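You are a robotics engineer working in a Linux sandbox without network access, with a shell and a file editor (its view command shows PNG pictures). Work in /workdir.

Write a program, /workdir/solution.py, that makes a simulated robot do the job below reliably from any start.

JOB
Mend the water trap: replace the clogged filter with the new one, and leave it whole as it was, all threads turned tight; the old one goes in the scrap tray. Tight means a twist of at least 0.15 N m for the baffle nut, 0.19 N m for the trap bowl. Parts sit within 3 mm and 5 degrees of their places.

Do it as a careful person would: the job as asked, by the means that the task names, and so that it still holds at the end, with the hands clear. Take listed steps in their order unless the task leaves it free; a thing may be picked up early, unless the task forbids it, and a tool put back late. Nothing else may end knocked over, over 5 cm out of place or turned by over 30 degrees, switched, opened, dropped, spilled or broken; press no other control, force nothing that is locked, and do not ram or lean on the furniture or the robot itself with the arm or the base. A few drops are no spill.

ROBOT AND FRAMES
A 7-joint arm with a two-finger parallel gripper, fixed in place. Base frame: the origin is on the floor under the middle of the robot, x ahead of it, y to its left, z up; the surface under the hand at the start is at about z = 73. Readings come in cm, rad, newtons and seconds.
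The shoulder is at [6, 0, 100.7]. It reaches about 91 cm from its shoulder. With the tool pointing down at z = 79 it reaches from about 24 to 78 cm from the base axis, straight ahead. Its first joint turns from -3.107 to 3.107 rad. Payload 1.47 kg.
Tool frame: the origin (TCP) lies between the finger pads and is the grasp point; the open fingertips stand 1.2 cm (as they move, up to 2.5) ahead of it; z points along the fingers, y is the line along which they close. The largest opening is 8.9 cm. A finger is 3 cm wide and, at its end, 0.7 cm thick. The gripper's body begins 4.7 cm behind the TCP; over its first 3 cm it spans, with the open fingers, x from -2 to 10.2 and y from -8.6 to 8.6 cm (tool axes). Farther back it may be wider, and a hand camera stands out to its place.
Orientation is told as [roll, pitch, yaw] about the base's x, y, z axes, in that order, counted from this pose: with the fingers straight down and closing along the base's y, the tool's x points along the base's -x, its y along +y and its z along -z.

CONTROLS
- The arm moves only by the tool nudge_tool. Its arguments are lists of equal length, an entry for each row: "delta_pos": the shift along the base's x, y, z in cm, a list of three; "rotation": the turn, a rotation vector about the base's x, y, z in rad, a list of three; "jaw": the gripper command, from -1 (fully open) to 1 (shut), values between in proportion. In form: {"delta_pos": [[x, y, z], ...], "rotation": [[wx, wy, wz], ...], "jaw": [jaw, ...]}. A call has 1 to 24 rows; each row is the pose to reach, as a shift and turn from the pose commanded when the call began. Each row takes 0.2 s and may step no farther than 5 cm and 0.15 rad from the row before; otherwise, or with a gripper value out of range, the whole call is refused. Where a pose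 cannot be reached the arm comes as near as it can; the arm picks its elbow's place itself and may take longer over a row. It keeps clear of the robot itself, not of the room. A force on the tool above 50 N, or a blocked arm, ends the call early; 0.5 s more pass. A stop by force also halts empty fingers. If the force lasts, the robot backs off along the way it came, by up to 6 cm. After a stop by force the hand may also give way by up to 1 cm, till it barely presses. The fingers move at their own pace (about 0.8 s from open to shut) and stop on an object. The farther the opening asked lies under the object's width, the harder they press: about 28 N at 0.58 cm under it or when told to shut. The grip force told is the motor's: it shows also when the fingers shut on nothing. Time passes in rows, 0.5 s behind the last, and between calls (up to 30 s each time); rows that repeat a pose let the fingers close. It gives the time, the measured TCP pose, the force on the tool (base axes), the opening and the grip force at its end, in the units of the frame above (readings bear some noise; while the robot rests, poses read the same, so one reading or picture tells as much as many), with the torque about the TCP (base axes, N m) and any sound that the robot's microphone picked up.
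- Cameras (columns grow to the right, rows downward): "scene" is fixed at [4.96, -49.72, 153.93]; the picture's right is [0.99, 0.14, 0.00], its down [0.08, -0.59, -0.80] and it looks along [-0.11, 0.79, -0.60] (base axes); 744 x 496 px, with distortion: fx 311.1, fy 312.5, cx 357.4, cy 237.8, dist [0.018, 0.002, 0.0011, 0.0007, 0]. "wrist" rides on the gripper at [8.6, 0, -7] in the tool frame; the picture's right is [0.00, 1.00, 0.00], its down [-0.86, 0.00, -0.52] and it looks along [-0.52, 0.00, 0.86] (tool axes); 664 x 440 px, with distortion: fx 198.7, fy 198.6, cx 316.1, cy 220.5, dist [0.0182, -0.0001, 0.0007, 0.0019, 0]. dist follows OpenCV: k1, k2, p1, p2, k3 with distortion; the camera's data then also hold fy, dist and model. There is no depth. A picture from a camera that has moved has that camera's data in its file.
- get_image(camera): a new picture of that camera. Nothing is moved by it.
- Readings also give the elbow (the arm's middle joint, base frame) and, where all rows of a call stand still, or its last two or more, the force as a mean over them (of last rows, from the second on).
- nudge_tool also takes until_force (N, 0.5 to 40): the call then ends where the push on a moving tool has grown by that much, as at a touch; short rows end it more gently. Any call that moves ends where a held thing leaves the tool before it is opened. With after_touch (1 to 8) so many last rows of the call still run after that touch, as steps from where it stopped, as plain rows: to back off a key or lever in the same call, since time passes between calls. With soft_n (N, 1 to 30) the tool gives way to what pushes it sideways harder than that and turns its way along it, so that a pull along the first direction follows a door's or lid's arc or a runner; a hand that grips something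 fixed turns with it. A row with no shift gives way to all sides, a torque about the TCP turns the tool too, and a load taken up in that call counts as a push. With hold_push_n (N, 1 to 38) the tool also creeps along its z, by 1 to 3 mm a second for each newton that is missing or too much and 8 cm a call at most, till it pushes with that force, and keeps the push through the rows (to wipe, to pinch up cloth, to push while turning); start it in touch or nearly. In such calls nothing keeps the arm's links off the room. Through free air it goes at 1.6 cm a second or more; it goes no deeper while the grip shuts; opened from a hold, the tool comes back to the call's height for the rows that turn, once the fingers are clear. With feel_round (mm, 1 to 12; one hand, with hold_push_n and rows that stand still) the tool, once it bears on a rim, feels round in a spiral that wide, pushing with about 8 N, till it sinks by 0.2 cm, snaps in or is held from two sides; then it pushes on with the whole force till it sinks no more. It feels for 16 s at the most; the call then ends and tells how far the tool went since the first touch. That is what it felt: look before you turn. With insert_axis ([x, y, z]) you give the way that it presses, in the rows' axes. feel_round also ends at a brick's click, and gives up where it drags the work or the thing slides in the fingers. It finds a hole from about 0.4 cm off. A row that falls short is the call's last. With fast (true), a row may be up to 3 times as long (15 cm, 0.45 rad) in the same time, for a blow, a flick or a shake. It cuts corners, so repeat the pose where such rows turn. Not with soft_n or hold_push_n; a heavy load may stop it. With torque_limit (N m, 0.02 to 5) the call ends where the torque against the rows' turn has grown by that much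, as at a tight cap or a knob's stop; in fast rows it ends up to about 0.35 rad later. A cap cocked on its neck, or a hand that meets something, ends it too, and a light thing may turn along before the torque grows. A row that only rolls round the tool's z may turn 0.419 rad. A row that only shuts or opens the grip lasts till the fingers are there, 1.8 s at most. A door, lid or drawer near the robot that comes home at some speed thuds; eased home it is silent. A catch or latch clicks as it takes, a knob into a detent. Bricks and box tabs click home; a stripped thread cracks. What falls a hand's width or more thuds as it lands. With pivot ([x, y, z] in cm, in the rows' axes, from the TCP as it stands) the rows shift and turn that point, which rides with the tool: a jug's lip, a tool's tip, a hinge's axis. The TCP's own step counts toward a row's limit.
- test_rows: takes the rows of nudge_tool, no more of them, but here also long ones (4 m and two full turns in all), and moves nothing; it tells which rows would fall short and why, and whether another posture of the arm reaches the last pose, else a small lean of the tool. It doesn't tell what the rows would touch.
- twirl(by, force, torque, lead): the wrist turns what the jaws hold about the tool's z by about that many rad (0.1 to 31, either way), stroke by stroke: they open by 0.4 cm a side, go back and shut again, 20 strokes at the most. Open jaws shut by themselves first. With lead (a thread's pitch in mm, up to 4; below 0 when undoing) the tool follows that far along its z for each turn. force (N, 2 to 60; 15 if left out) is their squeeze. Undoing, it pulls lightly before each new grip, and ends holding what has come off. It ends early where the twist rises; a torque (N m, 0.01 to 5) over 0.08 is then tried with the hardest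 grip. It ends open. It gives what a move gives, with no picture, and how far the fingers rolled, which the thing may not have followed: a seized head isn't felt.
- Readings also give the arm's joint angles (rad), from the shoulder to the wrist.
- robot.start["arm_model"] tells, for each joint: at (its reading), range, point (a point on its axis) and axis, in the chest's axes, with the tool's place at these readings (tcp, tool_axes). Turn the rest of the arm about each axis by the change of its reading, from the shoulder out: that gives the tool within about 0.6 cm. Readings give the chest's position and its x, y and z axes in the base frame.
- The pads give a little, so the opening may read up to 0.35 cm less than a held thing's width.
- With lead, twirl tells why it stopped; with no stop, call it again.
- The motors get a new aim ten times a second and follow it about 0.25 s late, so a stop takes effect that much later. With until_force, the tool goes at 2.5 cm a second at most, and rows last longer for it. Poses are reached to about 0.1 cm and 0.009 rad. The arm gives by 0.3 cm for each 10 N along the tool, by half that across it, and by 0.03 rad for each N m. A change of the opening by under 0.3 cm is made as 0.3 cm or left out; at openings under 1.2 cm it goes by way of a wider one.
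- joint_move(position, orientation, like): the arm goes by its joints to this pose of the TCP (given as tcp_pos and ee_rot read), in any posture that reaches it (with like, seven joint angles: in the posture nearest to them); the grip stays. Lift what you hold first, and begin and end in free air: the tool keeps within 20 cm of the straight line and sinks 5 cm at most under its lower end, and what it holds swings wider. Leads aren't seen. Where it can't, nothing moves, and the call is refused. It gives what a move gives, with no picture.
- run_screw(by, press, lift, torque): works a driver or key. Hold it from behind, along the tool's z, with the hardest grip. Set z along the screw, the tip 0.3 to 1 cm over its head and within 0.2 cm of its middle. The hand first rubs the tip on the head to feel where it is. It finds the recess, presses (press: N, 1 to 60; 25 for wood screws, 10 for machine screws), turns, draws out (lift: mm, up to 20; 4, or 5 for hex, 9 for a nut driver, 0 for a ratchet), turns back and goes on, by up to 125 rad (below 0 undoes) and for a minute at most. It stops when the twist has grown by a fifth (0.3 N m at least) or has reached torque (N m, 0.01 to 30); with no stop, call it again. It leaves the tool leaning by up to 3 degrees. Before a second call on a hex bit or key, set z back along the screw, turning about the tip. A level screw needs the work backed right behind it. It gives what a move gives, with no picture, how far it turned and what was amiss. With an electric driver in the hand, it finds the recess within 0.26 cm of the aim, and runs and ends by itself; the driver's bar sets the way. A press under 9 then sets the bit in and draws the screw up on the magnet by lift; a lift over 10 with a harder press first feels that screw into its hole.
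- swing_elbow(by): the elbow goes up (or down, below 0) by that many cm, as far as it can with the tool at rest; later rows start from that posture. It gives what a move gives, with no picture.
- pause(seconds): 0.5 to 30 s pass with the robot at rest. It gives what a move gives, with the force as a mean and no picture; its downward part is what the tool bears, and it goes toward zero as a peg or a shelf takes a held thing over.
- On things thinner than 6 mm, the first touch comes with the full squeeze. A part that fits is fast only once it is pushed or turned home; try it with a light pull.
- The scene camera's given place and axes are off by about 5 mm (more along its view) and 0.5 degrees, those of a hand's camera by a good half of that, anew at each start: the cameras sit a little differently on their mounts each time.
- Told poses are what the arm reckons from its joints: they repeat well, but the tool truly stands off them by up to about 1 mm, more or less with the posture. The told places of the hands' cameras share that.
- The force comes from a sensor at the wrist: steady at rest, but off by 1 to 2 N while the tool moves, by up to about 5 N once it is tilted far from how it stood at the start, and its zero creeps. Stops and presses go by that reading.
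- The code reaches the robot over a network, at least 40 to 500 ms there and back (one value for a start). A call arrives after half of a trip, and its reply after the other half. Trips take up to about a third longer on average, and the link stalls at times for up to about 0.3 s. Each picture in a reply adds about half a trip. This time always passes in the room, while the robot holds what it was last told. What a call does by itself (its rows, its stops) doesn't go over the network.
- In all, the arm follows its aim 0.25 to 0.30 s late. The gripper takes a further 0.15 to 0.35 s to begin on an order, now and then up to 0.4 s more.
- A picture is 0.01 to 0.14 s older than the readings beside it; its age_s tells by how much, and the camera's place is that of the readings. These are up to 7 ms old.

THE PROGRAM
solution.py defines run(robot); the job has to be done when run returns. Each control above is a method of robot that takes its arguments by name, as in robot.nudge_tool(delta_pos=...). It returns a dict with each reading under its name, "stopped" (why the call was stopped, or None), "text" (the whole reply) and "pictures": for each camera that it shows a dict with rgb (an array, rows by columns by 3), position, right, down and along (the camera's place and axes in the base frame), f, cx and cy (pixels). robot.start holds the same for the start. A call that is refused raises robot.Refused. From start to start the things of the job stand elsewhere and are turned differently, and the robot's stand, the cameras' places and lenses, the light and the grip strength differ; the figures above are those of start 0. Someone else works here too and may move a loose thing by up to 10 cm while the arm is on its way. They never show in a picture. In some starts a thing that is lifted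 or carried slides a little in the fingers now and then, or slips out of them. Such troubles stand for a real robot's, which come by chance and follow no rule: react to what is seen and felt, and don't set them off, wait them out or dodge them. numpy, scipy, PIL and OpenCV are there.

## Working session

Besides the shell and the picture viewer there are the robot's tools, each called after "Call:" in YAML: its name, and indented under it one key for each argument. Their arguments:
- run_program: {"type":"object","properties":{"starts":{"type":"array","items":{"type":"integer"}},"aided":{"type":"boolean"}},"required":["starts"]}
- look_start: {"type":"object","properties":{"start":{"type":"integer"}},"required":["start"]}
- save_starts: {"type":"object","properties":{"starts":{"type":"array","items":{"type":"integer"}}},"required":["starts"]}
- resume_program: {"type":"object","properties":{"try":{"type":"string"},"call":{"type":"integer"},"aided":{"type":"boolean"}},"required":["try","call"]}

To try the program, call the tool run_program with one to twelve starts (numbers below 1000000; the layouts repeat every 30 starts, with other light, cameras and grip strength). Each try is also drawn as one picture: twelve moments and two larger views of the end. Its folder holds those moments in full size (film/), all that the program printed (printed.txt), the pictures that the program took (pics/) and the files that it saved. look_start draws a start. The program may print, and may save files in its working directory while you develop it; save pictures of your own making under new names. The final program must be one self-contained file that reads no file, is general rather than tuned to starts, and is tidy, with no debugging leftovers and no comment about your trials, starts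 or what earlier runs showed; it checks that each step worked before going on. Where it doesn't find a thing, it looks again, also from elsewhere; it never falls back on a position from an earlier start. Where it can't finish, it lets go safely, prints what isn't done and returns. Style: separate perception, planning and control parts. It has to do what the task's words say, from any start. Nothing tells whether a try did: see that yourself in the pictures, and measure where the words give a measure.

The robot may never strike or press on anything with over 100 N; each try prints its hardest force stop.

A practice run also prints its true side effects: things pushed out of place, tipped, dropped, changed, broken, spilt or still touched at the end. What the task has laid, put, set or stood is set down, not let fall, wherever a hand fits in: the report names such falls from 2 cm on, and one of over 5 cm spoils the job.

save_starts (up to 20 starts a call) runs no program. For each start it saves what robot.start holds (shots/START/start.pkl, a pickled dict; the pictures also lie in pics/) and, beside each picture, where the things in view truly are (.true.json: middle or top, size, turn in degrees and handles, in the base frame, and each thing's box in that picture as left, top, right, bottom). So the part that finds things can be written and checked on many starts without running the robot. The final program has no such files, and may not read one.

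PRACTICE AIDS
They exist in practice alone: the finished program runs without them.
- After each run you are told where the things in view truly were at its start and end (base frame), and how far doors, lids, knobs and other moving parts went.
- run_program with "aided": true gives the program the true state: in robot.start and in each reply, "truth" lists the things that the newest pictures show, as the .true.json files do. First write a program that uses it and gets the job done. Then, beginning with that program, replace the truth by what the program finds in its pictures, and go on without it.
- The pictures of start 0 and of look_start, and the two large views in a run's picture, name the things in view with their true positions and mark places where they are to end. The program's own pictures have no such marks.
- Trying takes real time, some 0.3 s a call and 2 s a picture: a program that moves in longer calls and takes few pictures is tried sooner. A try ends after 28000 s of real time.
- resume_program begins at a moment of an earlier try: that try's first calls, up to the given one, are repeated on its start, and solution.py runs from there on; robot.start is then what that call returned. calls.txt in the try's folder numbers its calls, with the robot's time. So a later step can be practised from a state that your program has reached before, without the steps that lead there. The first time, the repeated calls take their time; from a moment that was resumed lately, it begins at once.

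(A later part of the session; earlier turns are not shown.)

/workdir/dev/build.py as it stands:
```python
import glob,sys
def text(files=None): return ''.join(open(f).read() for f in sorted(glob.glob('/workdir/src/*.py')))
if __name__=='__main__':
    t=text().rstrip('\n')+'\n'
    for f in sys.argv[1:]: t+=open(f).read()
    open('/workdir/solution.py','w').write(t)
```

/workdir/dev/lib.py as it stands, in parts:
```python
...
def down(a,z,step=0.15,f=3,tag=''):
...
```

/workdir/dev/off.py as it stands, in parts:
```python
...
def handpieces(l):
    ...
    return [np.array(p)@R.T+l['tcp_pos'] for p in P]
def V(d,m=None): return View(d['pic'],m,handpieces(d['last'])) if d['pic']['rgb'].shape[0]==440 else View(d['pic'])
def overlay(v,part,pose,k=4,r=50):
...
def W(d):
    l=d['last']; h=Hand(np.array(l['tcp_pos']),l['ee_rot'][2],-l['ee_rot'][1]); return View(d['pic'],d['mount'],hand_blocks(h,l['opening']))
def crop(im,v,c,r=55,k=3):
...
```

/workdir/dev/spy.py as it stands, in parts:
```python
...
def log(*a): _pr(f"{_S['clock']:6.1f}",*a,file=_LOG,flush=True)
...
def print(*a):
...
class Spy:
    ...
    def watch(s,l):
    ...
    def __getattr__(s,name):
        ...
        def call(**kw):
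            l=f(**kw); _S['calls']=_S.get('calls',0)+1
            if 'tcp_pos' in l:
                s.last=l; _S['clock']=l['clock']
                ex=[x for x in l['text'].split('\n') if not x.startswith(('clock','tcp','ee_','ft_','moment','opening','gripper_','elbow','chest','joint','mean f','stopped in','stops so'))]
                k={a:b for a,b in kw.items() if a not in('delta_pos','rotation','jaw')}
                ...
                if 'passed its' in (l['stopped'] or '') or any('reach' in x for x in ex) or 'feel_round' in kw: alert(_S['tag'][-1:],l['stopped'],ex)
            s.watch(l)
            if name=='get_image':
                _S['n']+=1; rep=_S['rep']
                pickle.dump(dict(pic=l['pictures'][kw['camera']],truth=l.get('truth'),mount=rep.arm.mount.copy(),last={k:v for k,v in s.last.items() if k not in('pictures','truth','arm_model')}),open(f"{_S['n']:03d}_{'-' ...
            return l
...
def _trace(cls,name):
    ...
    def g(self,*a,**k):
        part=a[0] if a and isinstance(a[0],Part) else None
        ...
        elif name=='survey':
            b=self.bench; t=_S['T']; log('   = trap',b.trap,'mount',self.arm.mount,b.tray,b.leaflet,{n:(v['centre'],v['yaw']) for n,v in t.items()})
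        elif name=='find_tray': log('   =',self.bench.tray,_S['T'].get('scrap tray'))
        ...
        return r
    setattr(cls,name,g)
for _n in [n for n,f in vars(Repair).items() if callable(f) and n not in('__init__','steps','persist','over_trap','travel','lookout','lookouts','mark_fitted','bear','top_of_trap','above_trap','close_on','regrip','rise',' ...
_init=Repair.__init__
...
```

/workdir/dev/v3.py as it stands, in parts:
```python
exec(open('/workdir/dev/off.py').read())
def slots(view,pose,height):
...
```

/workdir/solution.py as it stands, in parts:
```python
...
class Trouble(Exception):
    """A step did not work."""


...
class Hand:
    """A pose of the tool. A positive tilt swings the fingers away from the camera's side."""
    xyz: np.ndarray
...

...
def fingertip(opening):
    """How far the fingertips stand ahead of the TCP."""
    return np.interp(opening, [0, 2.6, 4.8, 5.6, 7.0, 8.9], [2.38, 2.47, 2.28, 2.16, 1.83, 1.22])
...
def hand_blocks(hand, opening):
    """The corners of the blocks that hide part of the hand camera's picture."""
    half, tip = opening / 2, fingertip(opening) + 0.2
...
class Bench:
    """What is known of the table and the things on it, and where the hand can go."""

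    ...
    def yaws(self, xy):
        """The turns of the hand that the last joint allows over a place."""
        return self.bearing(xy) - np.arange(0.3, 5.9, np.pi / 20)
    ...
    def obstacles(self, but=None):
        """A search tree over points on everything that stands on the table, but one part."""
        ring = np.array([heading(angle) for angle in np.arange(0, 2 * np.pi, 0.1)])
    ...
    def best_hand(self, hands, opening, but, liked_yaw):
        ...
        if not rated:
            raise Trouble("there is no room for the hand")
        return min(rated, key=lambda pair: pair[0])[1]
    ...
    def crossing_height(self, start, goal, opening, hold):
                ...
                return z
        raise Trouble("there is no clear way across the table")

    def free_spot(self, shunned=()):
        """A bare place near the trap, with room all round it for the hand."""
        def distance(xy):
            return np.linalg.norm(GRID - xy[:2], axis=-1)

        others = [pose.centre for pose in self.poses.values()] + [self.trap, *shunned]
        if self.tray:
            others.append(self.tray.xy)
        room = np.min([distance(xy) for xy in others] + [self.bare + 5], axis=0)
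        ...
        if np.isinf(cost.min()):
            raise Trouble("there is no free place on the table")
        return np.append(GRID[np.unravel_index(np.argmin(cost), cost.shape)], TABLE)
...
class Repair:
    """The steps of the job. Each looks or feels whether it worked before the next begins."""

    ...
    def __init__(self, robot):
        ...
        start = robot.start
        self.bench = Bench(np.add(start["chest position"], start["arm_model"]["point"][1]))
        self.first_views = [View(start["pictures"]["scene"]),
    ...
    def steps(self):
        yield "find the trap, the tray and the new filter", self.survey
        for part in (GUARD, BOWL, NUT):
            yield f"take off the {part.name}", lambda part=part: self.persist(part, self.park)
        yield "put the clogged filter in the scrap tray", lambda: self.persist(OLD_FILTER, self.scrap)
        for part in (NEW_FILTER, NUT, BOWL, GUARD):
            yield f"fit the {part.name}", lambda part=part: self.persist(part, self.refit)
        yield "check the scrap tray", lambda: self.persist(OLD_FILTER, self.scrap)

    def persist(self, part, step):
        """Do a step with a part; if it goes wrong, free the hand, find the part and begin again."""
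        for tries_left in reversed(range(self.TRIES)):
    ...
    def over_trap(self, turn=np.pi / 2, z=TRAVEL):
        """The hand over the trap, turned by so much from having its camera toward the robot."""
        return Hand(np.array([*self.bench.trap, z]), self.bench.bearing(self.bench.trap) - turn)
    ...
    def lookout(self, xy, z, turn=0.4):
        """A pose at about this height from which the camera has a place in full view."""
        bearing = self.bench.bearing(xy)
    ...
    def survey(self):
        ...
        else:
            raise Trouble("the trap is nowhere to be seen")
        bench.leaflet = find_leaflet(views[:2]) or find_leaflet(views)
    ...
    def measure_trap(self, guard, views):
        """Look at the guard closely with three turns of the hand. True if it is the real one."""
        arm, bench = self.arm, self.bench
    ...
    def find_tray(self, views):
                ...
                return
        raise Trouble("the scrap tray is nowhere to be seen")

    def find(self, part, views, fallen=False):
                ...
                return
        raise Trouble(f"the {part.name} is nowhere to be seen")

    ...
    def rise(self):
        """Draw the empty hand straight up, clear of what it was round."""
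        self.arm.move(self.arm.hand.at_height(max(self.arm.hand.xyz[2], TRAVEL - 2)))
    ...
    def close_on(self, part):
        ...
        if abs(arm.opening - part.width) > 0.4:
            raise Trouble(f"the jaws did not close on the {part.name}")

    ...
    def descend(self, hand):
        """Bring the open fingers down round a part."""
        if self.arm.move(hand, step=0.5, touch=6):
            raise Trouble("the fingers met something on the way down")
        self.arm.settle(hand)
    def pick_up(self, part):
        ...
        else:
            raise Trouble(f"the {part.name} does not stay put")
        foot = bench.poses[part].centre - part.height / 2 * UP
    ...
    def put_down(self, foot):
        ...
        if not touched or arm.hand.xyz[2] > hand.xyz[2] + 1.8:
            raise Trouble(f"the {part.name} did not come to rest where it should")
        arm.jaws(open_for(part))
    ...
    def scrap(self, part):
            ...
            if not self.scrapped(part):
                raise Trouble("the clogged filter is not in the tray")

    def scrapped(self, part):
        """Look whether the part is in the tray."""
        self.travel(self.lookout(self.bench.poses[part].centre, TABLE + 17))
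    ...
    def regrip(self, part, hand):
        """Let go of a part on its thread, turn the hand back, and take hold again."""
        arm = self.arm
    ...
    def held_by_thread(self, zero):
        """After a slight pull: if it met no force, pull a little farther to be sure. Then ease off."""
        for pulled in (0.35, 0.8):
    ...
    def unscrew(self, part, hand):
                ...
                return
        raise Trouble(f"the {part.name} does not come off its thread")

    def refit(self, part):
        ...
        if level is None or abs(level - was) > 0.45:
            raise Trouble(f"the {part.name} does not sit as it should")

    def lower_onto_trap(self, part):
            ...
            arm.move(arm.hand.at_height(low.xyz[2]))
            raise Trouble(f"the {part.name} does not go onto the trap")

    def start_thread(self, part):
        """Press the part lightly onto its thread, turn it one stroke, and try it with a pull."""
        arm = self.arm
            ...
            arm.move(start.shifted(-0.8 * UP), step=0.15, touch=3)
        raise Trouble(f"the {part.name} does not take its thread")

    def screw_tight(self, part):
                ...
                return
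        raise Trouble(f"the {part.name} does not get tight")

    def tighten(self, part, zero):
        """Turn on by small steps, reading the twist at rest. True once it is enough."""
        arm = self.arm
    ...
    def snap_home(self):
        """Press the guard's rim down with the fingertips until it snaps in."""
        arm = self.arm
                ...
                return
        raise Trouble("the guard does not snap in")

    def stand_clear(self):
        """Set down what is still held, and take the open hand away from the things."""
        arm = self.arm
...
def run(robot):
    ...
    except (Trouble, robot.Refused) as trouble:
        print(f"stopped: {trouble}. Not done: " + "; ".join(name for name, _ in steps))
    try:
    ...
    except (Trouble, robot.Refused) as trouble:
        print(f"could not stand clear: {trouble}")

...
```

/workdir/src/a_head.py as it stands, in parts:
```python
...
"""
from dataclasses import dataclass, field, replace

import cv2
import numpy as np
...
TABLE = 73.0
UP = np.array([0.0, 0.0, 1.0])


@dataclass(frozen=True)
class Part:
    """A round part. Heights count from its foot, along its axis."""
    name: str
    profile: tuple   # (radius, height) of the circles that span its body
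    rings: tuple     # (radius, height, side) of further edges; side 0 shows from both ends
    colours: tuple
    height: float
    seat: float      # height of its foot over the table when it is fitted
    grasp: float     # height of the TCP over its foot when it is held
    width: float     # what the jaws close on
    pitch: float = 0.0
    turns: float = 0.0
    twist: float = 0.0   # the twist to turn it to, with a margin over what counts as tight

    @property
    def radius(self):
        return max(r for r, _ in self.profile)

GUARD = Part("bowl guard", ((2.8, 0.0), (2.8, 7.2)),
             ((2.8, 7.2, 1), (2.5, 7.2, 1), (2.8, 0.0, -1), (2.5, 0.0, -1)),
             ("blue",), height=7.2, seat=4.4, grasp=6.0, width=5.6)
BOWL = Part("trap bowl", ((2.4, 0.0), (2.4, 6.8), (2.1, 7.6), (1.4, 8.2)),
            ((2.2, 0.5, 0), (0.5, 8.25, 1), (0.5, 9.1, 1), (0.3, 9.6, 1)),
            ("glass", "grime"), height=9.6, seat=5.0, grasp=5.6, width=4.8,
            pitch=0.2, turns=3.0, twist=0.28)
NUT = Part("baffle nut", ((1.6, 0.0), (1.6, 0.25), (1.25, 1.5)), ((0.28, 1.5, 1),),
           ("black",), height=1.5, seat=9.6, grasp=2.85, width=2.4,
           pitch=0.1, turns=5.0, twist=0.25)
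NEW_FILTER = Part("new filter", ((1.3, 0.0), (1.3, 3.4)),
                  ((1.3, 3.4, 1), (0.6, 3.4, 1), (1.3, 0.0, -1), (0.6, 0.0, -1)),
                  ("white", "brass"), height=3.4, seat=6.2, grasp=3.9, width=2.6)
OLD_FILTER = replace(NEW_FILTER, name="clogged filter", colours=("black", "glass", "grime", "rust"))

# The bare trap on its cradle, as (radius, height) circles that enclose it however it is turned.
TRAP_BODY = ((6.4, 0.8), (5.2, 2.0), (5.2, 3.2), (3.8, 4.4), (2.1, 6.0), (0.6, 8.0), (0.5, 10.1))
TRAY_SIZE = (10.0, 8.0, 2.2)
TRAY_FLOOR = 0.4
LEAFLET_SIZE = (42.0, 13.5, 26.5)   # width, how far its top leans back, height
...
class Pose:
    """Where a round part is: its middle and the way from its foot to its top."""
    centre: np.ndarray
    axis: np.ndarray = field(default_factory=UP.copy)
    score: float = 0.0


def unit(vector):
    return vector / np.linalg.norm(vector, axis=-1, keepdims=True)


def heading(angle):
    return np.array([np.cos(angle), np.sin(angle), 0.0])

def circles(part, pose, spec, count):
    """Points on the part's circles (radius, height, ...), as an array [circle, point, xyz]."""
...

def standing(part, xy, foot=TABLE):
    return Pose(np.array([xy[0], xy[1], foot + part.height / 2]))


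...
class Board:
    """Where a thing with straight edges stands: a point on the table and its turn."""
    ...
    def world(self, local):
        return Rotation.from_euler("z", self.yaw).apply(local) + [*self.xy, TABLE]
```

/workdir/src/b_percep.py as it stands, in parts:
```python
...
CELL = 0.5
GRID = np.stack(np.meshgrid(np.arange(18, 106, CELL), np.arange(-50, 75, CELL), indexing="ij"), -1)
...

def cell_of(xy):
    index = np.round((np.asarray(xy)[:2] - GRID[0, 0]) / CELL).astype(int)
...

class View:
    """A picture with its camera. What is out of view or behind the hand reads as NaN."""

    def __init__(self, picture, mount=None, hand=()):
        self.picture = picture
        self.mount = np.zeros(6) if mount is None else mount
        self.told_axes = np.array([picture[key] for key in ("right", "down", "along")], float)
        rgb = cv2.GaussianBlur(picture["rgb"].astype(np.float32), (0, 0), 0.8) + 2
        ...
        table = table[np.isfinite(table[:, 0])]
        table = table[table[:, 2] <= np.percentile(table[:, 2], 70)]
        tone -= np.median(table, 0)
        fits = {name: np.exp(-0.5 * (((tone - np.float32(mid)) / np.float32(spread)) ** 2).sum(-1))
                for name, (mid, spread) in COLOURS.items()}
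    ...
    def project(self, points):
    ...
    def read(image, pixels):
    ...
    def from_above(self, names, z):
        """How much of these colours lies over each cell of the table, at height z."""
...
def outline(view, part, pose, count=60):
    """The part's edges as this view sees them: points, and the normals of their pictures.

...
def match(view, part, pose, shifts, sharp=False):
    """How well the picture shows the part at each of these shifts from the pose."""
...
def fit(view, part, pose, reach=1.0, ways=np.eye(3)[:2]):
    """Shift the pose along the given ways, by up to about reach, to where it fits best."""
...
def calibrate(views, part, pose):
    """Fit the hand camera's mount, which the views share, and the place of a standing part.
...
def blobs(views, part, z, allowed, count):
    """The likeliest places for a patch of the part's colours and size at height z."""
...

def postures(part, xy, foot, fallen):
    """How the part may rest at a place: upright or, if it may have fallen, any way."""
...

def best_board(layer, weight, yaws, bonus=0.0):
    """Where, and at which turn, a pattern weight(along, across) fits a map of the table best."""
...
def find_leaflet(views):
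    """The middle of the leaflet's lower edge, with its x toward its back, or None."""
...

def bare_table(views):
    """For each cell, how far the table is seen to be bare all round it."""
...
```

```bash
cd /workdir && cp -r src src_v1 && python3 - <<'E'
import re
p='src/a_head.py'; s=open(p).read()
s=s.replace('''UP = np.array([0.0, 0.0, 1.0])
''','''UP = np.array([0.0, 0.0, 1.0])
QUARTER = np.pi / 2
''')
s=s.replace('''    twist: float = 0.0   # the twist to turn it to, with a margin over what counts as tight
''','''    twist: float = 0.0   # the twist to turn it to, with a margin over what counts as tight
    droop: float = 0.0   # how far its top points down when it lies on its side
    ends: tuple = (1,)   # (1, -1) if it can stand on its top and looks different then
    reversible: bool = False
''')
s=s.replace('''("blue",), height=7.2, seat=4.4, grasp=6.0, width=5.6)''','''("blue",), height=7.2, seat=4.4, grasp=6.0, width=5.6)''')
s=s.replace('''pitch=0.1, turns=5.0, twist=0.25)''','''pitch=0.1, turns=5.0, twist=0.25, droop=0.27, ends=(1, -1))''')
s=s.replace('''grasp=3.9, width=2.6)''','''grasp=3.9, width=2.6, reversible=True)''')
s=s.replace('''    axis: np.ndarray = field(default_factory=UP.copy)
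    score: float = 0.0
''','''    axis: np.ndarray = field(default_factory=UP.copy)
    score: float = 0.0
    spin: float = 0.0   # of the guard: the way that one of its slots faces

    @property
    def quarters(self):
        """0 if it is upright, 1 if it lies on its side and 2 if it stands on its top."""
        return round(np.arccos(np.clip(self.axis[2], -1, 1)) / QUARTER)
''')
s=s.replace('''def circles(''','''def direction(vector):
    return np.arctan2(vector[1], vector[0])


def wrapped(angle, period=2 * np.pi):
    return (angle + period / 2) % period - period / 2


def circles(''')
s=s.replace('''def standing(part, xy, foot=TABLE):
    return Pose(np.array([xy[0], xy[1], foot + part.height / 2]))
''','''def resting(part, xy, floor=TABLE, axis=UP):
    """The pose of a part that stands or lies on a floor."""
    depth = max(r * np.hypot(*axis[:2]) + (part.height / 2 - h) * axis[2] for r, h in part.profile)
    return Pose(np.array([xy[0], xy[1], floor + depth]), axis)
''')
open(p,'w').write(s)

p='src/b_percep.py'; s=open(p).read()
s=s.replace('''class View:
    """A picture with its camera. What is out of view or behind the hand reads as NaN."""

    def __init__(self, picture, mount=None, hand=()):
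        self.picture = picture
        self.mount = np.zeros(6) if mount is None else mount
''','''@dataclass
class Camera:
    """What the pictures have taught about a camera: how it sits, and how the table looks to it."""
    mount: np.ndarray = field(default_factory=lambda: np.zeros(6))
    table: np.ndarray = field(default_factory=lambda: np.array([5.0, 0.13, -0.25]))


class View:
    """A picture with its camera. What is out of view or behind the hand reads as NaN."""

    def __init__(self, picture, camera, hand=()):
        self.picture = picture
        self.mount = camera.mount
''')
s=s.replace('''        table = table[table[:, 2] <= np.percentile(table[:, 2], 70)]
        tone -= np.median(table, 0)
''','''        if len(table) > 800:
            camera.table = np.median(table[table[:, 2] <= np.percentile(table[:, 2], 70)], 0)
        tone -= np.float32(camera.table)
''')
a=s.index('def postures('); b=s.index('def best_board(')
s=s[:a]+'''def postures(part, xy, floor):
    """The ways that a part may rest at a place."""
    axes = [end * UP for end in part.ends]
    for angle in np.arange(0, np.pi * (2 if part in (BOWL, NUT) else 1), np.pi / 12):
        axes.append(np.cos(part.droop) * heading(angle) - np.sin(part.droop) * UP)
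    return [resting(part, xy, floor, axis) for axis in axes]


def refine(view, part, pose, reach):
    """Fit the place of a resting part and, if it lies on its side, the way it points."""
    best = fit(view, part, pose, reach)
    for step in (0.16, 0.08, 0.04) if pose.quarters == 1 else ():
        axes = Rotation.from_euler("z", [[-step], [0.0], [step]]).apply(best.axis)
        tries = [fit(view, part, Pose(best.centre, axis), 0.3) for axis in axes]
        best = max(tries, key=lambda p: p.score + match(view, part, p, np.zeros((1, 3)), sharp=True)[0])
    return best


def slots(view, pose, height):
    """The dark streaks round the guard's near side at a height: their strength and their turn."""
    rings = circles(GUARD, pose, [(GUARD.radius, height + up) for up in (-0.25, 0.0, 0.25)], 180)
    out = unit(rings[1] - rings[1].mean(0))
    to_eye = view.origin - rings[1]
    facing = (out * unit(to_eye - np.outer(to_eye @ pose.axis, pose.axis))).sum(-1) > 0.45
    blue = np.log(view.picture["rgb"][..., 2].astype(np.float32) + 8) + 0 * view.edges[..., 0]
    light = view.read(blue, view.project(rings)).mean(0)
    dark = np.nan_to_num(np.minimum(np.roll(light, 5), np.roll(light, -5)) - light).clip(0) * facing
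    return dark.max(), np.angle(np.sum(dark ** 2 * np.exp(1j * SLOTS * direction(out.T)))) / SLOTS


def read_slots(views, pose):
    """Tell the guard's top from its foot, as its slots lie nearer the top, and read their turn."""
    top, foot = (sum(slots(view, pose, height)[0] for view in views) for height in (5.6, 1.6))
    spin = max(slots(view, pose, GUARD.height / 2) for view in views)[1]
    return replace(pose, axis=pose.axis if top >= foot else -pose.axis, spin=spin)


def identify(views, part, guesses, expected=None):
    """The pose near the guesses that best explains the views; where two show it, both have a say."""
    spot = guesses[0].centre[None, None]
    views = [view for view in views if np.isfinite(view.read(view.edges, view.project(spot))).all()]
    tries = [(fit(view, part, pose, 1.5), view) for view in views for pose in guesses]
    tries.sort(key=lambda pair: -pair[0].score)
    found = [replace(guesses[0], score=0.0)]
    for pose, view in tries[:3] + [(expected, view) for view in views if expected]:
        pose = refine(view, part, pose, 0.6)
        others = [fit(other, part, pose, 0.6).score for other in views if other is not view]
        found.append(replace(pose, score=(pose.score + max(others, default=pose.score)) / 2))
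    best = max(found, key=lambda p: p.score * (1.2 if expected and alike(p, expected) else 1.0))
    return read_slots(views, best) if part is GUARD and views else best


def alike(pose, other):
    return abs(pose.axis @ other.axis) > 0.97 and np.linalg.norm(pose.centre - other.centre) < 1.0


def search(views, part, floors):
    """The part's best pose, or None if nothing has its colours.

    floors tells for each cell how high a part would rest there, or NaN where none can be.
    """
    places = blobs(views, part, np.nanmin(floors) + 0.6 * part.height, np.isfinite(floors), 5)
    found = [identify(views, part, postures(part, xy, floors[cell_of(xy)])) for xy in places]
    return max(found, key=lambda pose: pose.score, default=None)


'''+s[b:]
s=s.replace('''def bare_table(views):''','''def is_bare(view, xy, radius):
    """Whether all that shows of the table round a place is wood."""
    wood = view.from_above(("wood",), TABLE)[np.linalg.norm(GRID - xy[:2], axis=-1) < radius]
    return np.count_nonzero(wood < 0.3) * CELL ** 2 < 3.0


def bare_table(views):''')
open(p,'w').write(s)
p='src/a_head.py'; s=open(p).read()
s=s.replace('''# The bare trap on its cradle''','''SLOTS = 6   # in the guard's wall
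# The bare trap on its cradle''')
open(p,'w').write(s)
E
cat > src/c_plan.py <<'E'

# ======================================================================================
# Planning
# ======================================================================================

FULL_OPENING = 8.9
TRAVEL = TABLE + 18.4    # at this height of the TCP the fingers pass over the whole trap
STROKE = 0.75 * np.pi    # a multiple of the nut's eighth, so that the jaws meet its flats again
PAD = 1.3                # how far ahead of the TCP the fingers take a part
STEEPEST = (0.62 - QUARTER, 0.62)   # tilts at which the hand's body and camera just clear the table
FLIP = np.array([-1.0, 1.0, -1.0])


class Trouble(Exception):
    """A step did not work."""


@dataclass(frozen=True)
class Hand:
    """A pose of the tool. A positive tilt swings the fingers away from the camera's side."""
    xyz: np.ndarray
    yaw: float
    tilt: float = 0.0

    @cached_property
    def rotation(self):
        return Rotation.from_euler("xyz", [0.0, -self.tilt, self.yaw])

    def world(self, local):
        return self.rotation.apply(np.asarray(local) * FLIP) + self.xyz

    def local(self, points):
        return self.rotation.inv().apply(points - self.xyz) * FLIP

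    def shifted(self, shift):
        return replace(self, xyz=self.xyz + shift)

    def at_height(self, z):
        return self.shifted((z - self.xyz[2]) * UP)

    def at_least(self, z):
        return self.at_height(max(z, self.xyz[2]))

    def toward(self, other, share):
        return Hand(self.xyz + share * (other.xyz - self.xyz), self.yaw + share * (other.yaw - self.yaw),
                    self.tilt + share * (other.tilt - self.tilt))


def leaning(yaw, lean):
    """The axis of a part that is tilted with the hand."""
    return np.cos(lean) * UP - np.sin(lean) * heading(yaw)


@dataclass(frozen=True)
class Hold:
    """How a part sits in the jaws: its middle in the tool frame, and the tilt that has it upright."""
    part: Part
    centre: np.ndarray
    tilt: float = 0.0
    spin: float = 0.0

    def pose(self, hand):
        return Pose(hand.world(self.centre), leaning(hand.yaw, hand.tilt - self.tilt))

    def hand_for(self, centre, yaw, lean=0.0):
        hand = Hand(np.zeros(3), yaw, self.tilt + lean)
        return hand.shifted(centre - hand.world(self.centre))

    @property
    def least_lean(self):
        """The posture nearest to upright in which the part can be set down from this hold."""
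        leans = (0.0, QUARTER, -QUARTER, np.pi, -np.pi)
        return next(lean for lean in leans if STEEPEST[0] - 0.03 < self.tilt + lean < STEEPEST[1] + 0.03)


def usual_hold(part, tilt=0.0, lean=0.0):
    """The hold of a hand at this tilt on a part at this lean: on its axis, toward its upper end."""
    hand = Hand(np.zeros(3), 0.0, tilt)
    along = (part.grasp - PAD - part.height / 2) * (-1 if abs(lean) > 2 else 1)
    return Hold(part, hand.local(hand.world([0, 0, PAD]) - along * leaning(0.0, lean)), tilt - lean)


def open_for(part):
    return part.width + 1.6


def fingertip(opening):
    """How far the fingertips stand ahead of the TCP."""
    return np.interp(opening, [0, 2.6, 4.8, 5.6, 7.0, 8.9], [2.38, 2.47, 2.28, 2.16, 1.83, 1.22])


def fingers_over(hand, opening, z):
    """The pose, raised if need be to keep the fingers above a height."""
    return hand.at_least(z + fingertip(opening) * np.cos(hand.tilt) + 1.5 * abs(np.sin(hand.tilt)))


def hand_balls(opening):
    """Balls (x, y, z, radius) in the tool frame that enclose the hand."""
    half, tip = opening / 2, fingertip(opening)
    side = [(x, half + 0.35, tip - back, 0.4) for x in (-1.15, -0.4, 0.4, 1.15) for back in (0.35, 1.1)]
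    side += [(x, half + 0.7, tip - back, 0.8) for x in (-0.8, 0.8) for back in (2.0, 3.0, 4.0)]
    side += [(0, half + 2.0, tip - 5.5, 1.7), (0, half / 2 + 4.6, -6.2, 1.9),
             (0, 1.2, -6.8, 2.1), (0, 3.8, -6.8, 2.1), (0, 2.5, -9.5, 3.5), (0, 1.5, -13, 4.3)]
    middle = [(0, 0, -18, 5.0), (0, 0, -24, 6.0), (9.4, 0, -8.2, 2.3), (6.5, 0, -10.5, 1.3),
              (-5, 0, -12, 2.6)]
    return np.vstack([side, np.multiply(side, [1, -1, 1, 1]), middle])


def hand_blocks(hand, opening, hold=None):
    """The corners of the blocks that hide part of the hand camera's picture."""
    half, tip = opening / 2, fingertip(opening) + 0.2
    blocks = [[(x, y, z) for y in (-7, 7) for x, z in ((-2.2, -4.5), (2.2, -4.5), (3.5, -7))]]
    for side in (-1, 1):
        finger = ((half - 0.15, tip), (half + 1.1, tip), (half - 0.15, tip - 4), (half + 2.0, tip - 4))
        knuckle = ((half, tip - 3.6), (half + 2.4, tip - 3.6), (min(half, 1.5), -5), (half + 4.5, -5))
        blocks += [[(x, side * y, z) for x in (-1.7, 1.7) for y, z in corners]
                   for corners in (finger, knuckle)]
    if hold:
        blocks.append(hold.centre + 1.25 * (hand.local(skin(hold.part, hold.pose(hand))) - hold.centre))
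    return [hand.world(block) for block in blocks]


def skin(part, pose):
    """Points all over a part."""
    radii, heights = np.transpose(part.profile + ((0.0, part.height + 1e-3),))
    levels = np.linspace(0, part.height, 9)
    return circles(part, pose, zip(np.interp(levels, heights, radii), levels), 24).reshape(-1, 3)


class Bench:
    """What is known of the table and the things on it, and where the hand can go."""

    def __init__(self, shoulder):
        self.shoulder = shoulder
        self.trap = None     # (x, y) of its axis
        self.tray = None
        self.leaflet = None
        self.bare = np.zeros(GRID.shape[:2])
        self.poses = {}      # the parts whose place is known and that are not in the hand
        self.fitted = set()  # those of them that sit on the trap

    def seated(self, part, above=0.0):
        return resting(part, self.trap, TABLE + part.seat + above)

    def mark_fitted(self, part):
        self.poses[part] = self.seated(part)
        self.fitted.add(part)

    def forget(self, part):
        self.poses.pop(part, None)
        self.fitted.discard(part)

    def top_of_trap(self):
        return TABLE + max([TRAP_BODY[-1][1]] + [part.seat + part.height for part in self.fitted])

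    def in_tray(self, xy, margin=0.0):
        return np.all(np.abs(self.tray.local(xy)) < np.array(TRAY_SIZE[:2]) / 2 - margin, axis=-1)

    def floor(self, xy):
        return TABLE + TRAY_FLOOR * self.in_tray(xy)

    def floors(self, part):
        """For each cell, how high this part would rest there; NaN where it cannot be."""
        allowed = (distance(self.shoulder) < 88) & (GRID[..., 0] > 21) & (distance(self.trap) > 4.5)
        for other, pose in self.poses.items():
            allowed &= (distance(pose.centre) > other.radius + 0.5) | (other is part)
        if self.leaflet:
            back, along = np.moveaxis(self.leaflet.local(GRID), -1, 0)
            allowed &= (back < 0.5) | (np.abs(along) > LEAFLET_SIZE[0] / 2 - 1)
        return np.where(allowed, self.floor(GRID), np.nan)

    def free_spot(self):
        """A bare place near the trap, with room all round it for the hand."""
        others = [pose.centre for pose in self.poses.values()] + [self.trap, self.tray.xy]
        room = np.min([distance(xy) for xy in others] + [self.bare + 5], axis=0)
        out = distance(self.shoulder)
        cost = distance(self.trap) + 0.3 * out + 8 * np.maximum(14.5 - room, 0)
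        cost[(out < 30) | (out > 62) | (self.bare < 4)] = np.inf
        if np.isinf(cost.min()):
            raise Trouble("there is no free place on the table")
        return GRID[np.unravel_index(np.argmin(cost), cost.shape)]

    # ---- reach and room ----

    def bearing(self, xy):
        return direction(np.subtract(xy[:2], self.shoulder[:2]))

    def yaws(self, xy):
        """The turns of the hand that the last joint allows over a place."""
        return self.bearing(xy) - np.arange(1, 19, 0.5) * np.pi / 10

    def wrist(self, hand):
        flange = hand.world([0, 0, -24.7])
        along, out = unit(hand.xyz - flange), flange - self.shoulder
        return flange - 7.6 * unit(out - (out @ along) * along)

    def reachable(self, hand):
        return (np.linalg.norm(self.wrist(hand) - self.shoulder) < 64.3
                and np.linalg.norm((hand.xyz - self.shoulder)[:2]) > 22)

    def obstacles(self, but=None):
        """A search tree over points on everything that stands on the table, but one part."""
        ring = np.array([heading(angle) for angle in np.arange(0, 2 * np.pi, 0.1)])
        points = [[*self.trap, TABLE + height] + radius * ring for radius, height in TRAP_BODY]
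        points += [skin(part, pose) for part, pose in self.poses.items() if part is not but]
        if self.tray:
            rim = ring / np.abs(ring).max(1, keepdims=True) * TRAY_SIZE / 2
            points += [self.tray.world(rim + height * UP) for height in (1.0, TRAY_SIZE[2])]
        if self.leaflet:
            width, lean, height = LEAFLET_SIZE
            points.append(self.leaflet.world([(up * lean, y, up * height) for up in np.linspace(0, 1, 30)
                                              for y in np.arange(-width / 2 - 1, width / 2 + 1.1)]))
        return cKDTree(np.vstack(points))

    def room(self, obstacles, hands, opening, hold=None):
        """The least gap between the things and the hand, with its wrist and load, at these poses."""
        balls = hand_balls(opening)
        if hold:
            load = hands[0].local(skin(hold.part, hold.pose(hands[0])))
            balls = np.vstack([balls, np.pad(load[::3], ((0, 0), (0, 1)))])
        centres = np.array([np.vstack([hand.world(balls[:, :3]), self.wrist(hand)]) for hand in hands])
        radii = np.append(balls[:, 3], 6.5)
        gaps = obstacles.query(centres, distance_upper_bound=10)[0] - radii
        return min(gaps.min(), (centres[..., 2] - TABLE - radii)[:, radii > 1].min())

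    def ease(self, obstacles, hand, opening):
        """How much room to spare the hand has in coming down to a pose; 0 if it cannot."""
        if not (self.reachable(hand) and self.reachable(hand.at_least(TRAVEL - 2))):
            return 0.0
        room = self.room(obstacles, [hand.shifted(up * UP) for up in (0, 1.5, 4, 8)], opening)
        return np.sqrt(np.clip(room, 0, 1.5))

    def way(self, start, goal, opening, hold):
        """The corners of a clear way between two poses: up as far as needed, across, and down."""
        obstacles = self.obstacles()
        steps = 2 + int(np.linalg.norm((goal.xyz - start.xyz)[:2]) + 8 * abs(goal.yaw - start.yaw)
                        + 12 * abs(goal.tilt - start.tilt))
        for z in np.arange(min(start.xyz[2], goal.xyz[2]), TABLE + 36, 0.4):
            first, last = start.at_least(z), goal.at_least(z)
            across = [first.toward(last, share) for share in np.linspace(0, 1, steps)]
            if self.room(obstacles, across, opening, hold) > 1.6:
                return [first, last, goal]
        raise Trouble("there is no clear way across the table")

    def lookout(self, xy, z, turn=0.4):
        """A pose at about this height from which the camera has a place in full view."""
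        bearing = self.bearing(xy)
        hand = Hand(np.array([xy[0], xy[1], z]), bearing - turn)
        if np.linalg.norm((hand.xyz - self.shoulder)[:2]) < 30:
            return hand.shifted(10 * heading(bearing))
        obstacles = self.obstacles()
        for _ in range(40):
            if self.reachable(hand) and self.room(obstacles, [hand], FULL_OPENING) > 2:
                break
            hand = hand.shifted(-heading(bearing))
        return hand

    # ---- taking and setting down ----

    def aim(self, hold, pose, yaw, lean):
        """The hand's pose for a hold on a resting part, with the fingers just clear of the floor."""
        if pose.quarters == 1:
            yaw += wrapped(direction(pose.axis) - yaw, np.pi)
        hand = hold.hand_for(pose.centre, yaw, lean)
        return fingers_over(hand, hold.part.width, self.floor(pose.centre[:2]) + 0.25)

    def grasps(self, part):
        """Ways (hand, hold) to take a loose part, first those that get it most nearly upright."""
        pose, obstacles = self.poses[part], self.obstacles(but=part)
        liked = self.bearing(pose.centre) - QUARTER
        if pose.quarters == 1:
            ways = [(direction(-side * pose.axis), end * side * QUARTER)
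                    for side in (1, -1) for end in ((1, -1) if part.reversible else (1,))]
            ways = [(liked - QUARTER + wrapped(yaw - liked + QUARTER), lean) for yaw, lean in ways]
        else:
            leans = (-np.pi, np.pi) if pose.quarters else (0.0,)
            ways = [(yaw, lean) for yaw in self.yaws(pose.centre) for lean in leans]
        rated = []
        for yaw, lean in ways:
            for tilt in (*np.arange(-5, 6) / 10, *STEEPEST):
                hold = usual_hold(part, tilt, lean)
                hand = self.aim(hold, pose, yaw, lean)
                ease = self.ease(obstacles, hand, open_for(part))
                cost = 3 * abs(hold.least_lean) + 2 * abs(tilt) + 0.15 * abs(yaw - liked) - 2 * ease
                if ease:
                    rated.append((cost, hand, hold))
        return [way[1:] for way in sorted(rated, key=lambda way: way[0])]

    def placings(self, hold, xy):
        """Ways (hand, pose) to set the held part down, which leave room to take it up again."""
        part, lean, obstacles = hold.part, hold.least_lean, self.obstacles()
        again = usual_hold(part, STEEPEST[lean > 0] if lean else 0.0, lean)
        rated = []
        for yaw in self.yaws(xy):
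            pose = resting(part, xy, self.floor(xy), leaning(yaw, lean))
            hands = [self.aim(each, pose, yaw, lean) for each in (hold, again)]
            ease = min(self.ease(obstacles, hand, open_for(part)) for hand in hands)
            if ease:
                rated.append((0.15 * abs(yaw - self.bearing(xy) + QUARTER) - 2 * ease, hands[0], pose))
        return [way[1:] for way in sorted(rated, key=lambda way: way[0])]

    def above_trap(self, hold, yaw):
        """The held part just clear over the trap, and as near below that as is in reach."""
        high = hold.hand_for(resting(hold.part, self.trap, self.top_of_trap() + 1.8).centre, yaw)
        aside = high
        while not self.reachable(aside):
            aside = aside.shifted(-0.1 * heading(self.bearing(self.trap)))
        return aside, high if aside is high else high.shifted(-3.4 * UP)

E
python3 - <<'E'
p='/workdir/src/a_head.py'; s=open(p).read()
s=s.replace('''from dataclasses import dataclass, field, replace
''','''from dataclasses import dataclass, field, replace
from functools import cached_property
''')
s=s.replace('''apply(local) + [*self.xy, TABLE]
''','''apply(local) + [*self.xy, TABLE]

    def local(self, xy):
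        return (xy - self.xy) @ Rotation.from_euler("z", self.yaw).as_matrix()[:2, :2]
''')
open(p,'w').write(s)
p='/workdir/src/b_percep.py'; s=open(p).read()
s=s.replace('''def cell_of(''','''def distance(xy):
    """How far each cell lies from a place."""
    return np.linalg.norm(GRID - xy[:2], axis=-1)


def cell_of(''')
s=s.replace("[np.linalg.norm(GRID - xy[:2], axis=-1) < radius]","[distance(xy) < radius]")
open(p,'w').write(s)
E
cat > src/d_ctrl.py <<'E'

# ======================================================================================
# Control
# ======================================================================================

STILL = (np.zeros(3), np.zeros(3))   # a row that neither shifts nor turns


class Arm:
    """Moves the hand, keeps its readings, and notices a blocked move or a lost part."""

    def __init__(self, robot):
        self.robot = robot
        self.camera = Camera()
        self.hand = Hand(np.zeros(3), 0.0)
        self.asked = FULL_OPENING
        self.hold = None
        self.heard = ""
        self.note(robot.start)

    def note(self, reply):
        _, pitch, yaw = reply["ee_rot"]
        yaw = self.hand.yaw + wrapped(yaw - self.hand.yaw)
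        self.hand = Hand(np.array(reply["tcp_pos"], float), yaw, -pitch)
        self.rotation = Rotation.from_euler("xyz", reply["ee_rot"])
        self.opening = reply["opening"]
        self.force = np.array(reply.get("mean force", reply["ft_force"]), float)
        self.twist = reply["moment"][2]
        self.stopped = reply["stopped"] or ""
        self.heard += "".join(line for line in reply["text"].splitlines() if line.startswith("heard"))

    def order(self, rows):
        return {"delta_pos": [np.asarray(shift, float).tolist() for shift, _ in rows],
                "rotation": [np.asarray(turn, float).tolist() for _, turn in rows],
                "jaw": [float(np.clip(1 - 2 * self.asked / FULL_OPENING, -1, 1))] * len(rows)}

    def row(self, hand, share=1.0):
        """The row that leads to a pose and takes out this share of the hand's sideways lean."""
        lean = Rotation.from_rotvec(share * (self.hand.rotation * self.rotation.inv()).as_rotvec())
        return hand.xyz - self.hand.xyz, (hand.rotation * self.hand.rotation.inv() * lean).as_rotvec()

    def can_follow(self, corners):
        """Ask the robot whether its joints allow the straight ways through these poses."""
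        legs = zip([self.hand] + corners, corners)
        rows = [self.row(start.toward(end, share)) for start, end in legs
                for share in np.linspace(0, 1, 2 + int(abs(end.yaw - start.yaw) / 0.6))[1:]]
        return "would fall short" not in self.robot.test_rows(**self.order(rows))

    def send(self, rows, **limits):
        """Run rows of (shift, turn) with the present jaw order. True if a limit ended them."""
        self.note(self.robot.nudge_tool(**self.order(rows), **limits))
        if self.hold and ("left the tool" in self.stopped or self.opening < 0.4 * self.hold.part.width):
            part, self.hold = self.hold.part, None
            raise Trouble(f"the {part.name} slipped out of the fingers")
        if "passed its limit" in self.stopped or "blocked" in self.stopped:
            raise Trouble("the hand met something")
        return bool(self.stopped)

    def move(self, goal, step=3.0, touch=None):
        """Go straight to a pose; with touch, only until so much force is met. True if it was."""
        while True:
            start = self.hand
            turn = np.hypot(goal.yaw - start.yaw, goal.tilt - start.tilt)
            count = int(max(np.linalg.norm(goal.xyz - start.xyz) / step, turn / 0.12)) + 1
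            shares = [(i + 1) / count for i in range(count)]
            if not touch:
                shares.insert(-1, 1 - 0.25 / count)
            rows = [self.row(start.toward(goal, share), share) for share in shares[:24]]
            touched = self.send(rows, **({"until_force": touch} if touch else {}))
            if touched or len(shares) <= 24:
                return touched
            if np.linalg.norm(self.hand.xyz - start.xyz) < 0.1 and abs(self.hand.yaw - start.yaw) < 0.1:
                raise Trouble("the arm does not get on")

    def settle(self, goal):
        """Go to a pose in free air, and take out what the joints fall short by."""
        for _ in range(3):
            if np.linalg.norm(goal.xyz - self.hand.xyz) < 0.06 and abs(goal.yaw - self.hand.yaw) < 0.02:
                break
            self.move(goal)
        if np.linalg.norm(goal.xyz - self.hand.xyz) > 0.4:
            raise Trouble("the hand cannot get there")

    def nudge(self, shift):
        self.send([(shift, np.zeros(3))] * 3)

    def bear(self, rise, zero):
        """Load a fixed thing a little more, up or down, giving way sideways. Gives the load."""
        self.nudge(np.clip(0.015 * (self.force - zero) * [1, 1, 0], -0.15, 0.15) + rise * UP)
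        return abs(self.force[2] - zero[2])

    def roll(self, angle, rise, step, then=None, **limits):
        """Turn about the upright and rise as a thread does; then, if asked, shift and hold still."""
        count = int(np.ceil(abs(angle) / step))
        rows = [(rise * (i + 1) / count * UP, angle * (i + 1) / count * UP) for i in range(count)]
        if then is not None:
            rows += [((rise + then) * UP, angle * UP)] * 4
        return self.send(rows, **limits)

    def jaws(self, opening):
        self.hold = None
        self.asked = opening
        self.send([STILL] * 2)

    def rest(self, seconds=0.5):
        self.note(self.robot.pause(seconds=seconds))

    def unfold(self, goal, bearing):
        """Go by the joints to a pose, in the posture that leaves the last joint its full travel."""
        like = np.array([bearing, 0.0, 0.0, 1.8, 0.0, 1.3, bearing - goal.yaw - np.pi])
        reply = self.robot.joint_move(position=goal.xyz.tolist(), orientation=[0.0, 0.0, float(goal.yaw)],
                                      like=like.tolist())
        self.hand = goal
        self.note(reply)

    def view(self, reply):
        return View(reply["pictures"]["wrist"], self.camera, hand_blocks(self.hand, self.opening, self.hold))

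    def look(self):
        return self.view(self.robot.get_image(camera="wrist"))


E
cat > src/e_job.py <<'E'
class Repair:
    """The steps of the job. Each looks or feels whether it worked before the next begins."""

    SURE = 0.33   # the least score at which a part counts as seen
    TRIES = 5

    def __init__(self, robot):
        self.arm = Arm(robot)
        start = robot.start
        self.bench = Bench(np.add(start["chest position"], start["arm_model"]["point"][1]))
        self.first_views = [View(start["pictures"]["scene"], Camera()), self.arm.view(start)]
        self.as_found = {}   # how each part was seen to sit before it was taken off

    def steps(self):
        yield "find the trap, the tray and the new filter", self.survey
        for part in (GUARD, BOWL, NUT):
            yield f"take off the {part.name}", partial(self.persist, self.park, part)
        yield "put the clogged filter in the scrap tray", partial(self.persist, self.scrap, OLD_FILTER)
        for part in (NEW_FILTER, NUT, BOWL, GUARD):
            yield f"fit the {part.name}", partial(self.persist, self.refit, part)
        yield "check the scrap tray", partial(self.persist, self.scrap, OLD_FILTER)

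    def persist(self, step, part):
        """Do a step with a part; if it goes wrong, free the hand, find the part and begin again."""
        for attempt in range(self.TRIES):
            try:
                if attempt:
                    self.recover(part)
                return step(part)
            except Trouble as trouble:
                print(f"trouble: {trouble}")
        raise Trouble(f"giving up on the {part.name}")

    def recover(self, part):
        arm, bench = self.arm, self.bench
        if arm.hold:
            return self.put_aside()
        near = arm.hand.xyz
        arm.jaws(open_for(part))
        arm.rest(2.0)
        self.rise()
        bench.forget(part)
        if self.is_on_trap(part, self.sight_on_trap(part)):
            return bench.mark_fitted(part)
        self.find(part, [self.look_from(bench.lookout(near, TABLE + 22))])

    # ---- getting about ----

    def over_trap(self, turn=QUARTER, z=TRAVEL):
        """The hand over the trap, turned by so much from having its camera toward the robot."""
        return Hand(np.array([*self.bench.trap, z]), self.bench.bearing(self.bench.trap) - turn)

    def way_to(self, goal):
        return self.bench.way(self.arm.hand, goal, self.arm.opening, self.arm.hold)

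    def travel(self, goal):
        for corner in self.way_to(goal):
            if np.linalg.norm(corner.xyz - self.arm.hand.xyz) + abs(corner.yaw - self.arm.hand.yaw) > 0.2:
                self.arm.move(corner)

    def first_in_reach(self, ways):
        """The first of these ways whose pose of the hand the joints can get to from here."""
        for way in ways[:30]:
            if self.arm.can_follow(self.way_to(way[0].shifted(8 * UP)) + [way[0]]):
                return way
        raise Trouble("there is no room for the hand")

    def rise(self):
        """Draw the empty hand straight up, clear of what it was round."""
        hand = self.arm.hand
        goal = hand.at_least(TRAVEL if self.bench.reachable(hand.at_least(TRAVEL)) else TRAVEL - 2)
        if goal.xyz[2] > hand.xyz[2] + 0.2:
            self.arm.move(goal)

    # ---- finding things ----

    def look_from(self, hand):
        self.travel(hand)
        return self.arm.look()

    def looks(self, views):
        """The views at hand and then, one by one, views that between them show the whole table."""
        yield views
        for shift, turn in (((-20, 0), 0.4), ((-6, 0), 2.9), ((-18, 24), 0.4), ((-22, -24), 0.4),
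                            ((0, 16), 2.2), ((-34, 0), 0.4)):
            yield [self.look_from(self.bench.lookout(self.bench.trap + shift, TABLE + 29, turn))]

    def survey(self):
        arm, bench = self.arm, self.bench
        seats = np.where(np.abs(GRID[..., 0] - 61) < 31, TABLE + GUARD.seat, np.nan)
        guess = search(self.first_views, GUARD, seats)
        for y in ([np.clip(guess.centre[1], -25, 35)] if guess else []) + [12.0, -15.0, 35.0]:
            bearing = bench.bearing((46, y))
            arm.unfold(Hand(np.array([46, y, TABLE + 32]), bearing - 0.4), bearing)
            views = [arm.look()]
            arm.move(Hand(np.array([56, y, TABLE + 29]), bearing - 0.3, 0.15))
            views.append(arm.look())
            bench.leaflet = find_leaflet(views)
            guard = search(views, GUARD, seats)
            if guard and guard.score > self.SURE and self.measure_trap(guard.centre[:2], views):
                break
            arm.move(arm.hand.at_height(TABLE + 22).shifted(-8 * heading(bearing)))
        else:
            raise Trouble("the trap is nowhere to be seen")
        bench.leaflet = find_leaflet(views[:2]) or find_leaflet(views)
        bench.bare = bare_table(views)
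        self.find_tray(views[:2])
        self.find(NEW_FILTER, views)

    def measure_trap(self, xy, views):
        """Look at the guard closely with three turns of the hand. True if it is the real one."""
        bench = self.bench
        bench.trap = xy
        bench.mark_fitted(GUARD)
        bench.mark_fitted(BOWL)
        for turn in (0.6, 0.6 + STROKE / 2, 0.6 + STROKE):
            views.append(self.look_from(self.over_trap(turn).shifted(-2.5 * heading(bench.bearing(xy)))))
        guard, worst = calibrate(views[-3:], GUARD, bench.seated(GUARD))
        if guard.score < 0.45 or worst > 1.5:
            self.arm.camera.mount[:] = 0
            return False
        bench.trap = guard.centre[:2]
        for part in (GUARD, BOWL, NUT, OLD_FILTER):
            bench.mark_fitted(part)
        return True

    def find_tray(self, views):
        for views in self.looks(views):
            tray = find_tray(views)
            if tray:
                self.bench.tray = tray
                return
        raise Trouble("the scrap tray is nowhere to be seen")

    def find(self, part, views):
        """Search for a loose part, and look closely from two sides at whatever seems to be it."""
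        bench = self.bench
        bench.forget(part)
        floors = bench.floors(part)
        for views in self.looks(views):
            for _ in range(2):
                hint = search(views, part, floors)
                if not hint or hint.score < 0.6 * self.SURE:
                    break
                self.rise()
                xy = hint.centre[:2]
                close = [self.look_from(bench.lookout(xy, TRAVEL, turn)) for turn in (0.9, 2.4)]
                pose = search(close, part, np.where(distance(xy) < 5, floors, np.nan))
                if pose and pose.score > self.SURE:
                    bench.poses[part] = pose
                    return
                floors[distance(xy) < 3] = np.nan
            self.rise()
        raise Trouble(f"the {part.name} is nowhere to be seen")

    def sight(self, part):
        """Measure a loose part anew from where the hand is. True if it is about as it was."""
        view, old = self.arm.look(), self.bench.poses[part]
        xy = old.centre[:2]
        pose = identify([view], part, postures(part, xy, self.bench.floor(xy)), old)
        if pose.score < self.SURE or not alike(pose, old):
            self.find(part, [view])
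            return False
        self.bench.poses[part] = pose
        return part.reversible or pose.axis @ old.axis > 0

    def sight_on_trap(self, part):
        """The pose on the trap's axis that best explains a view from above."""
        view = self.look_from(self.over_trap())
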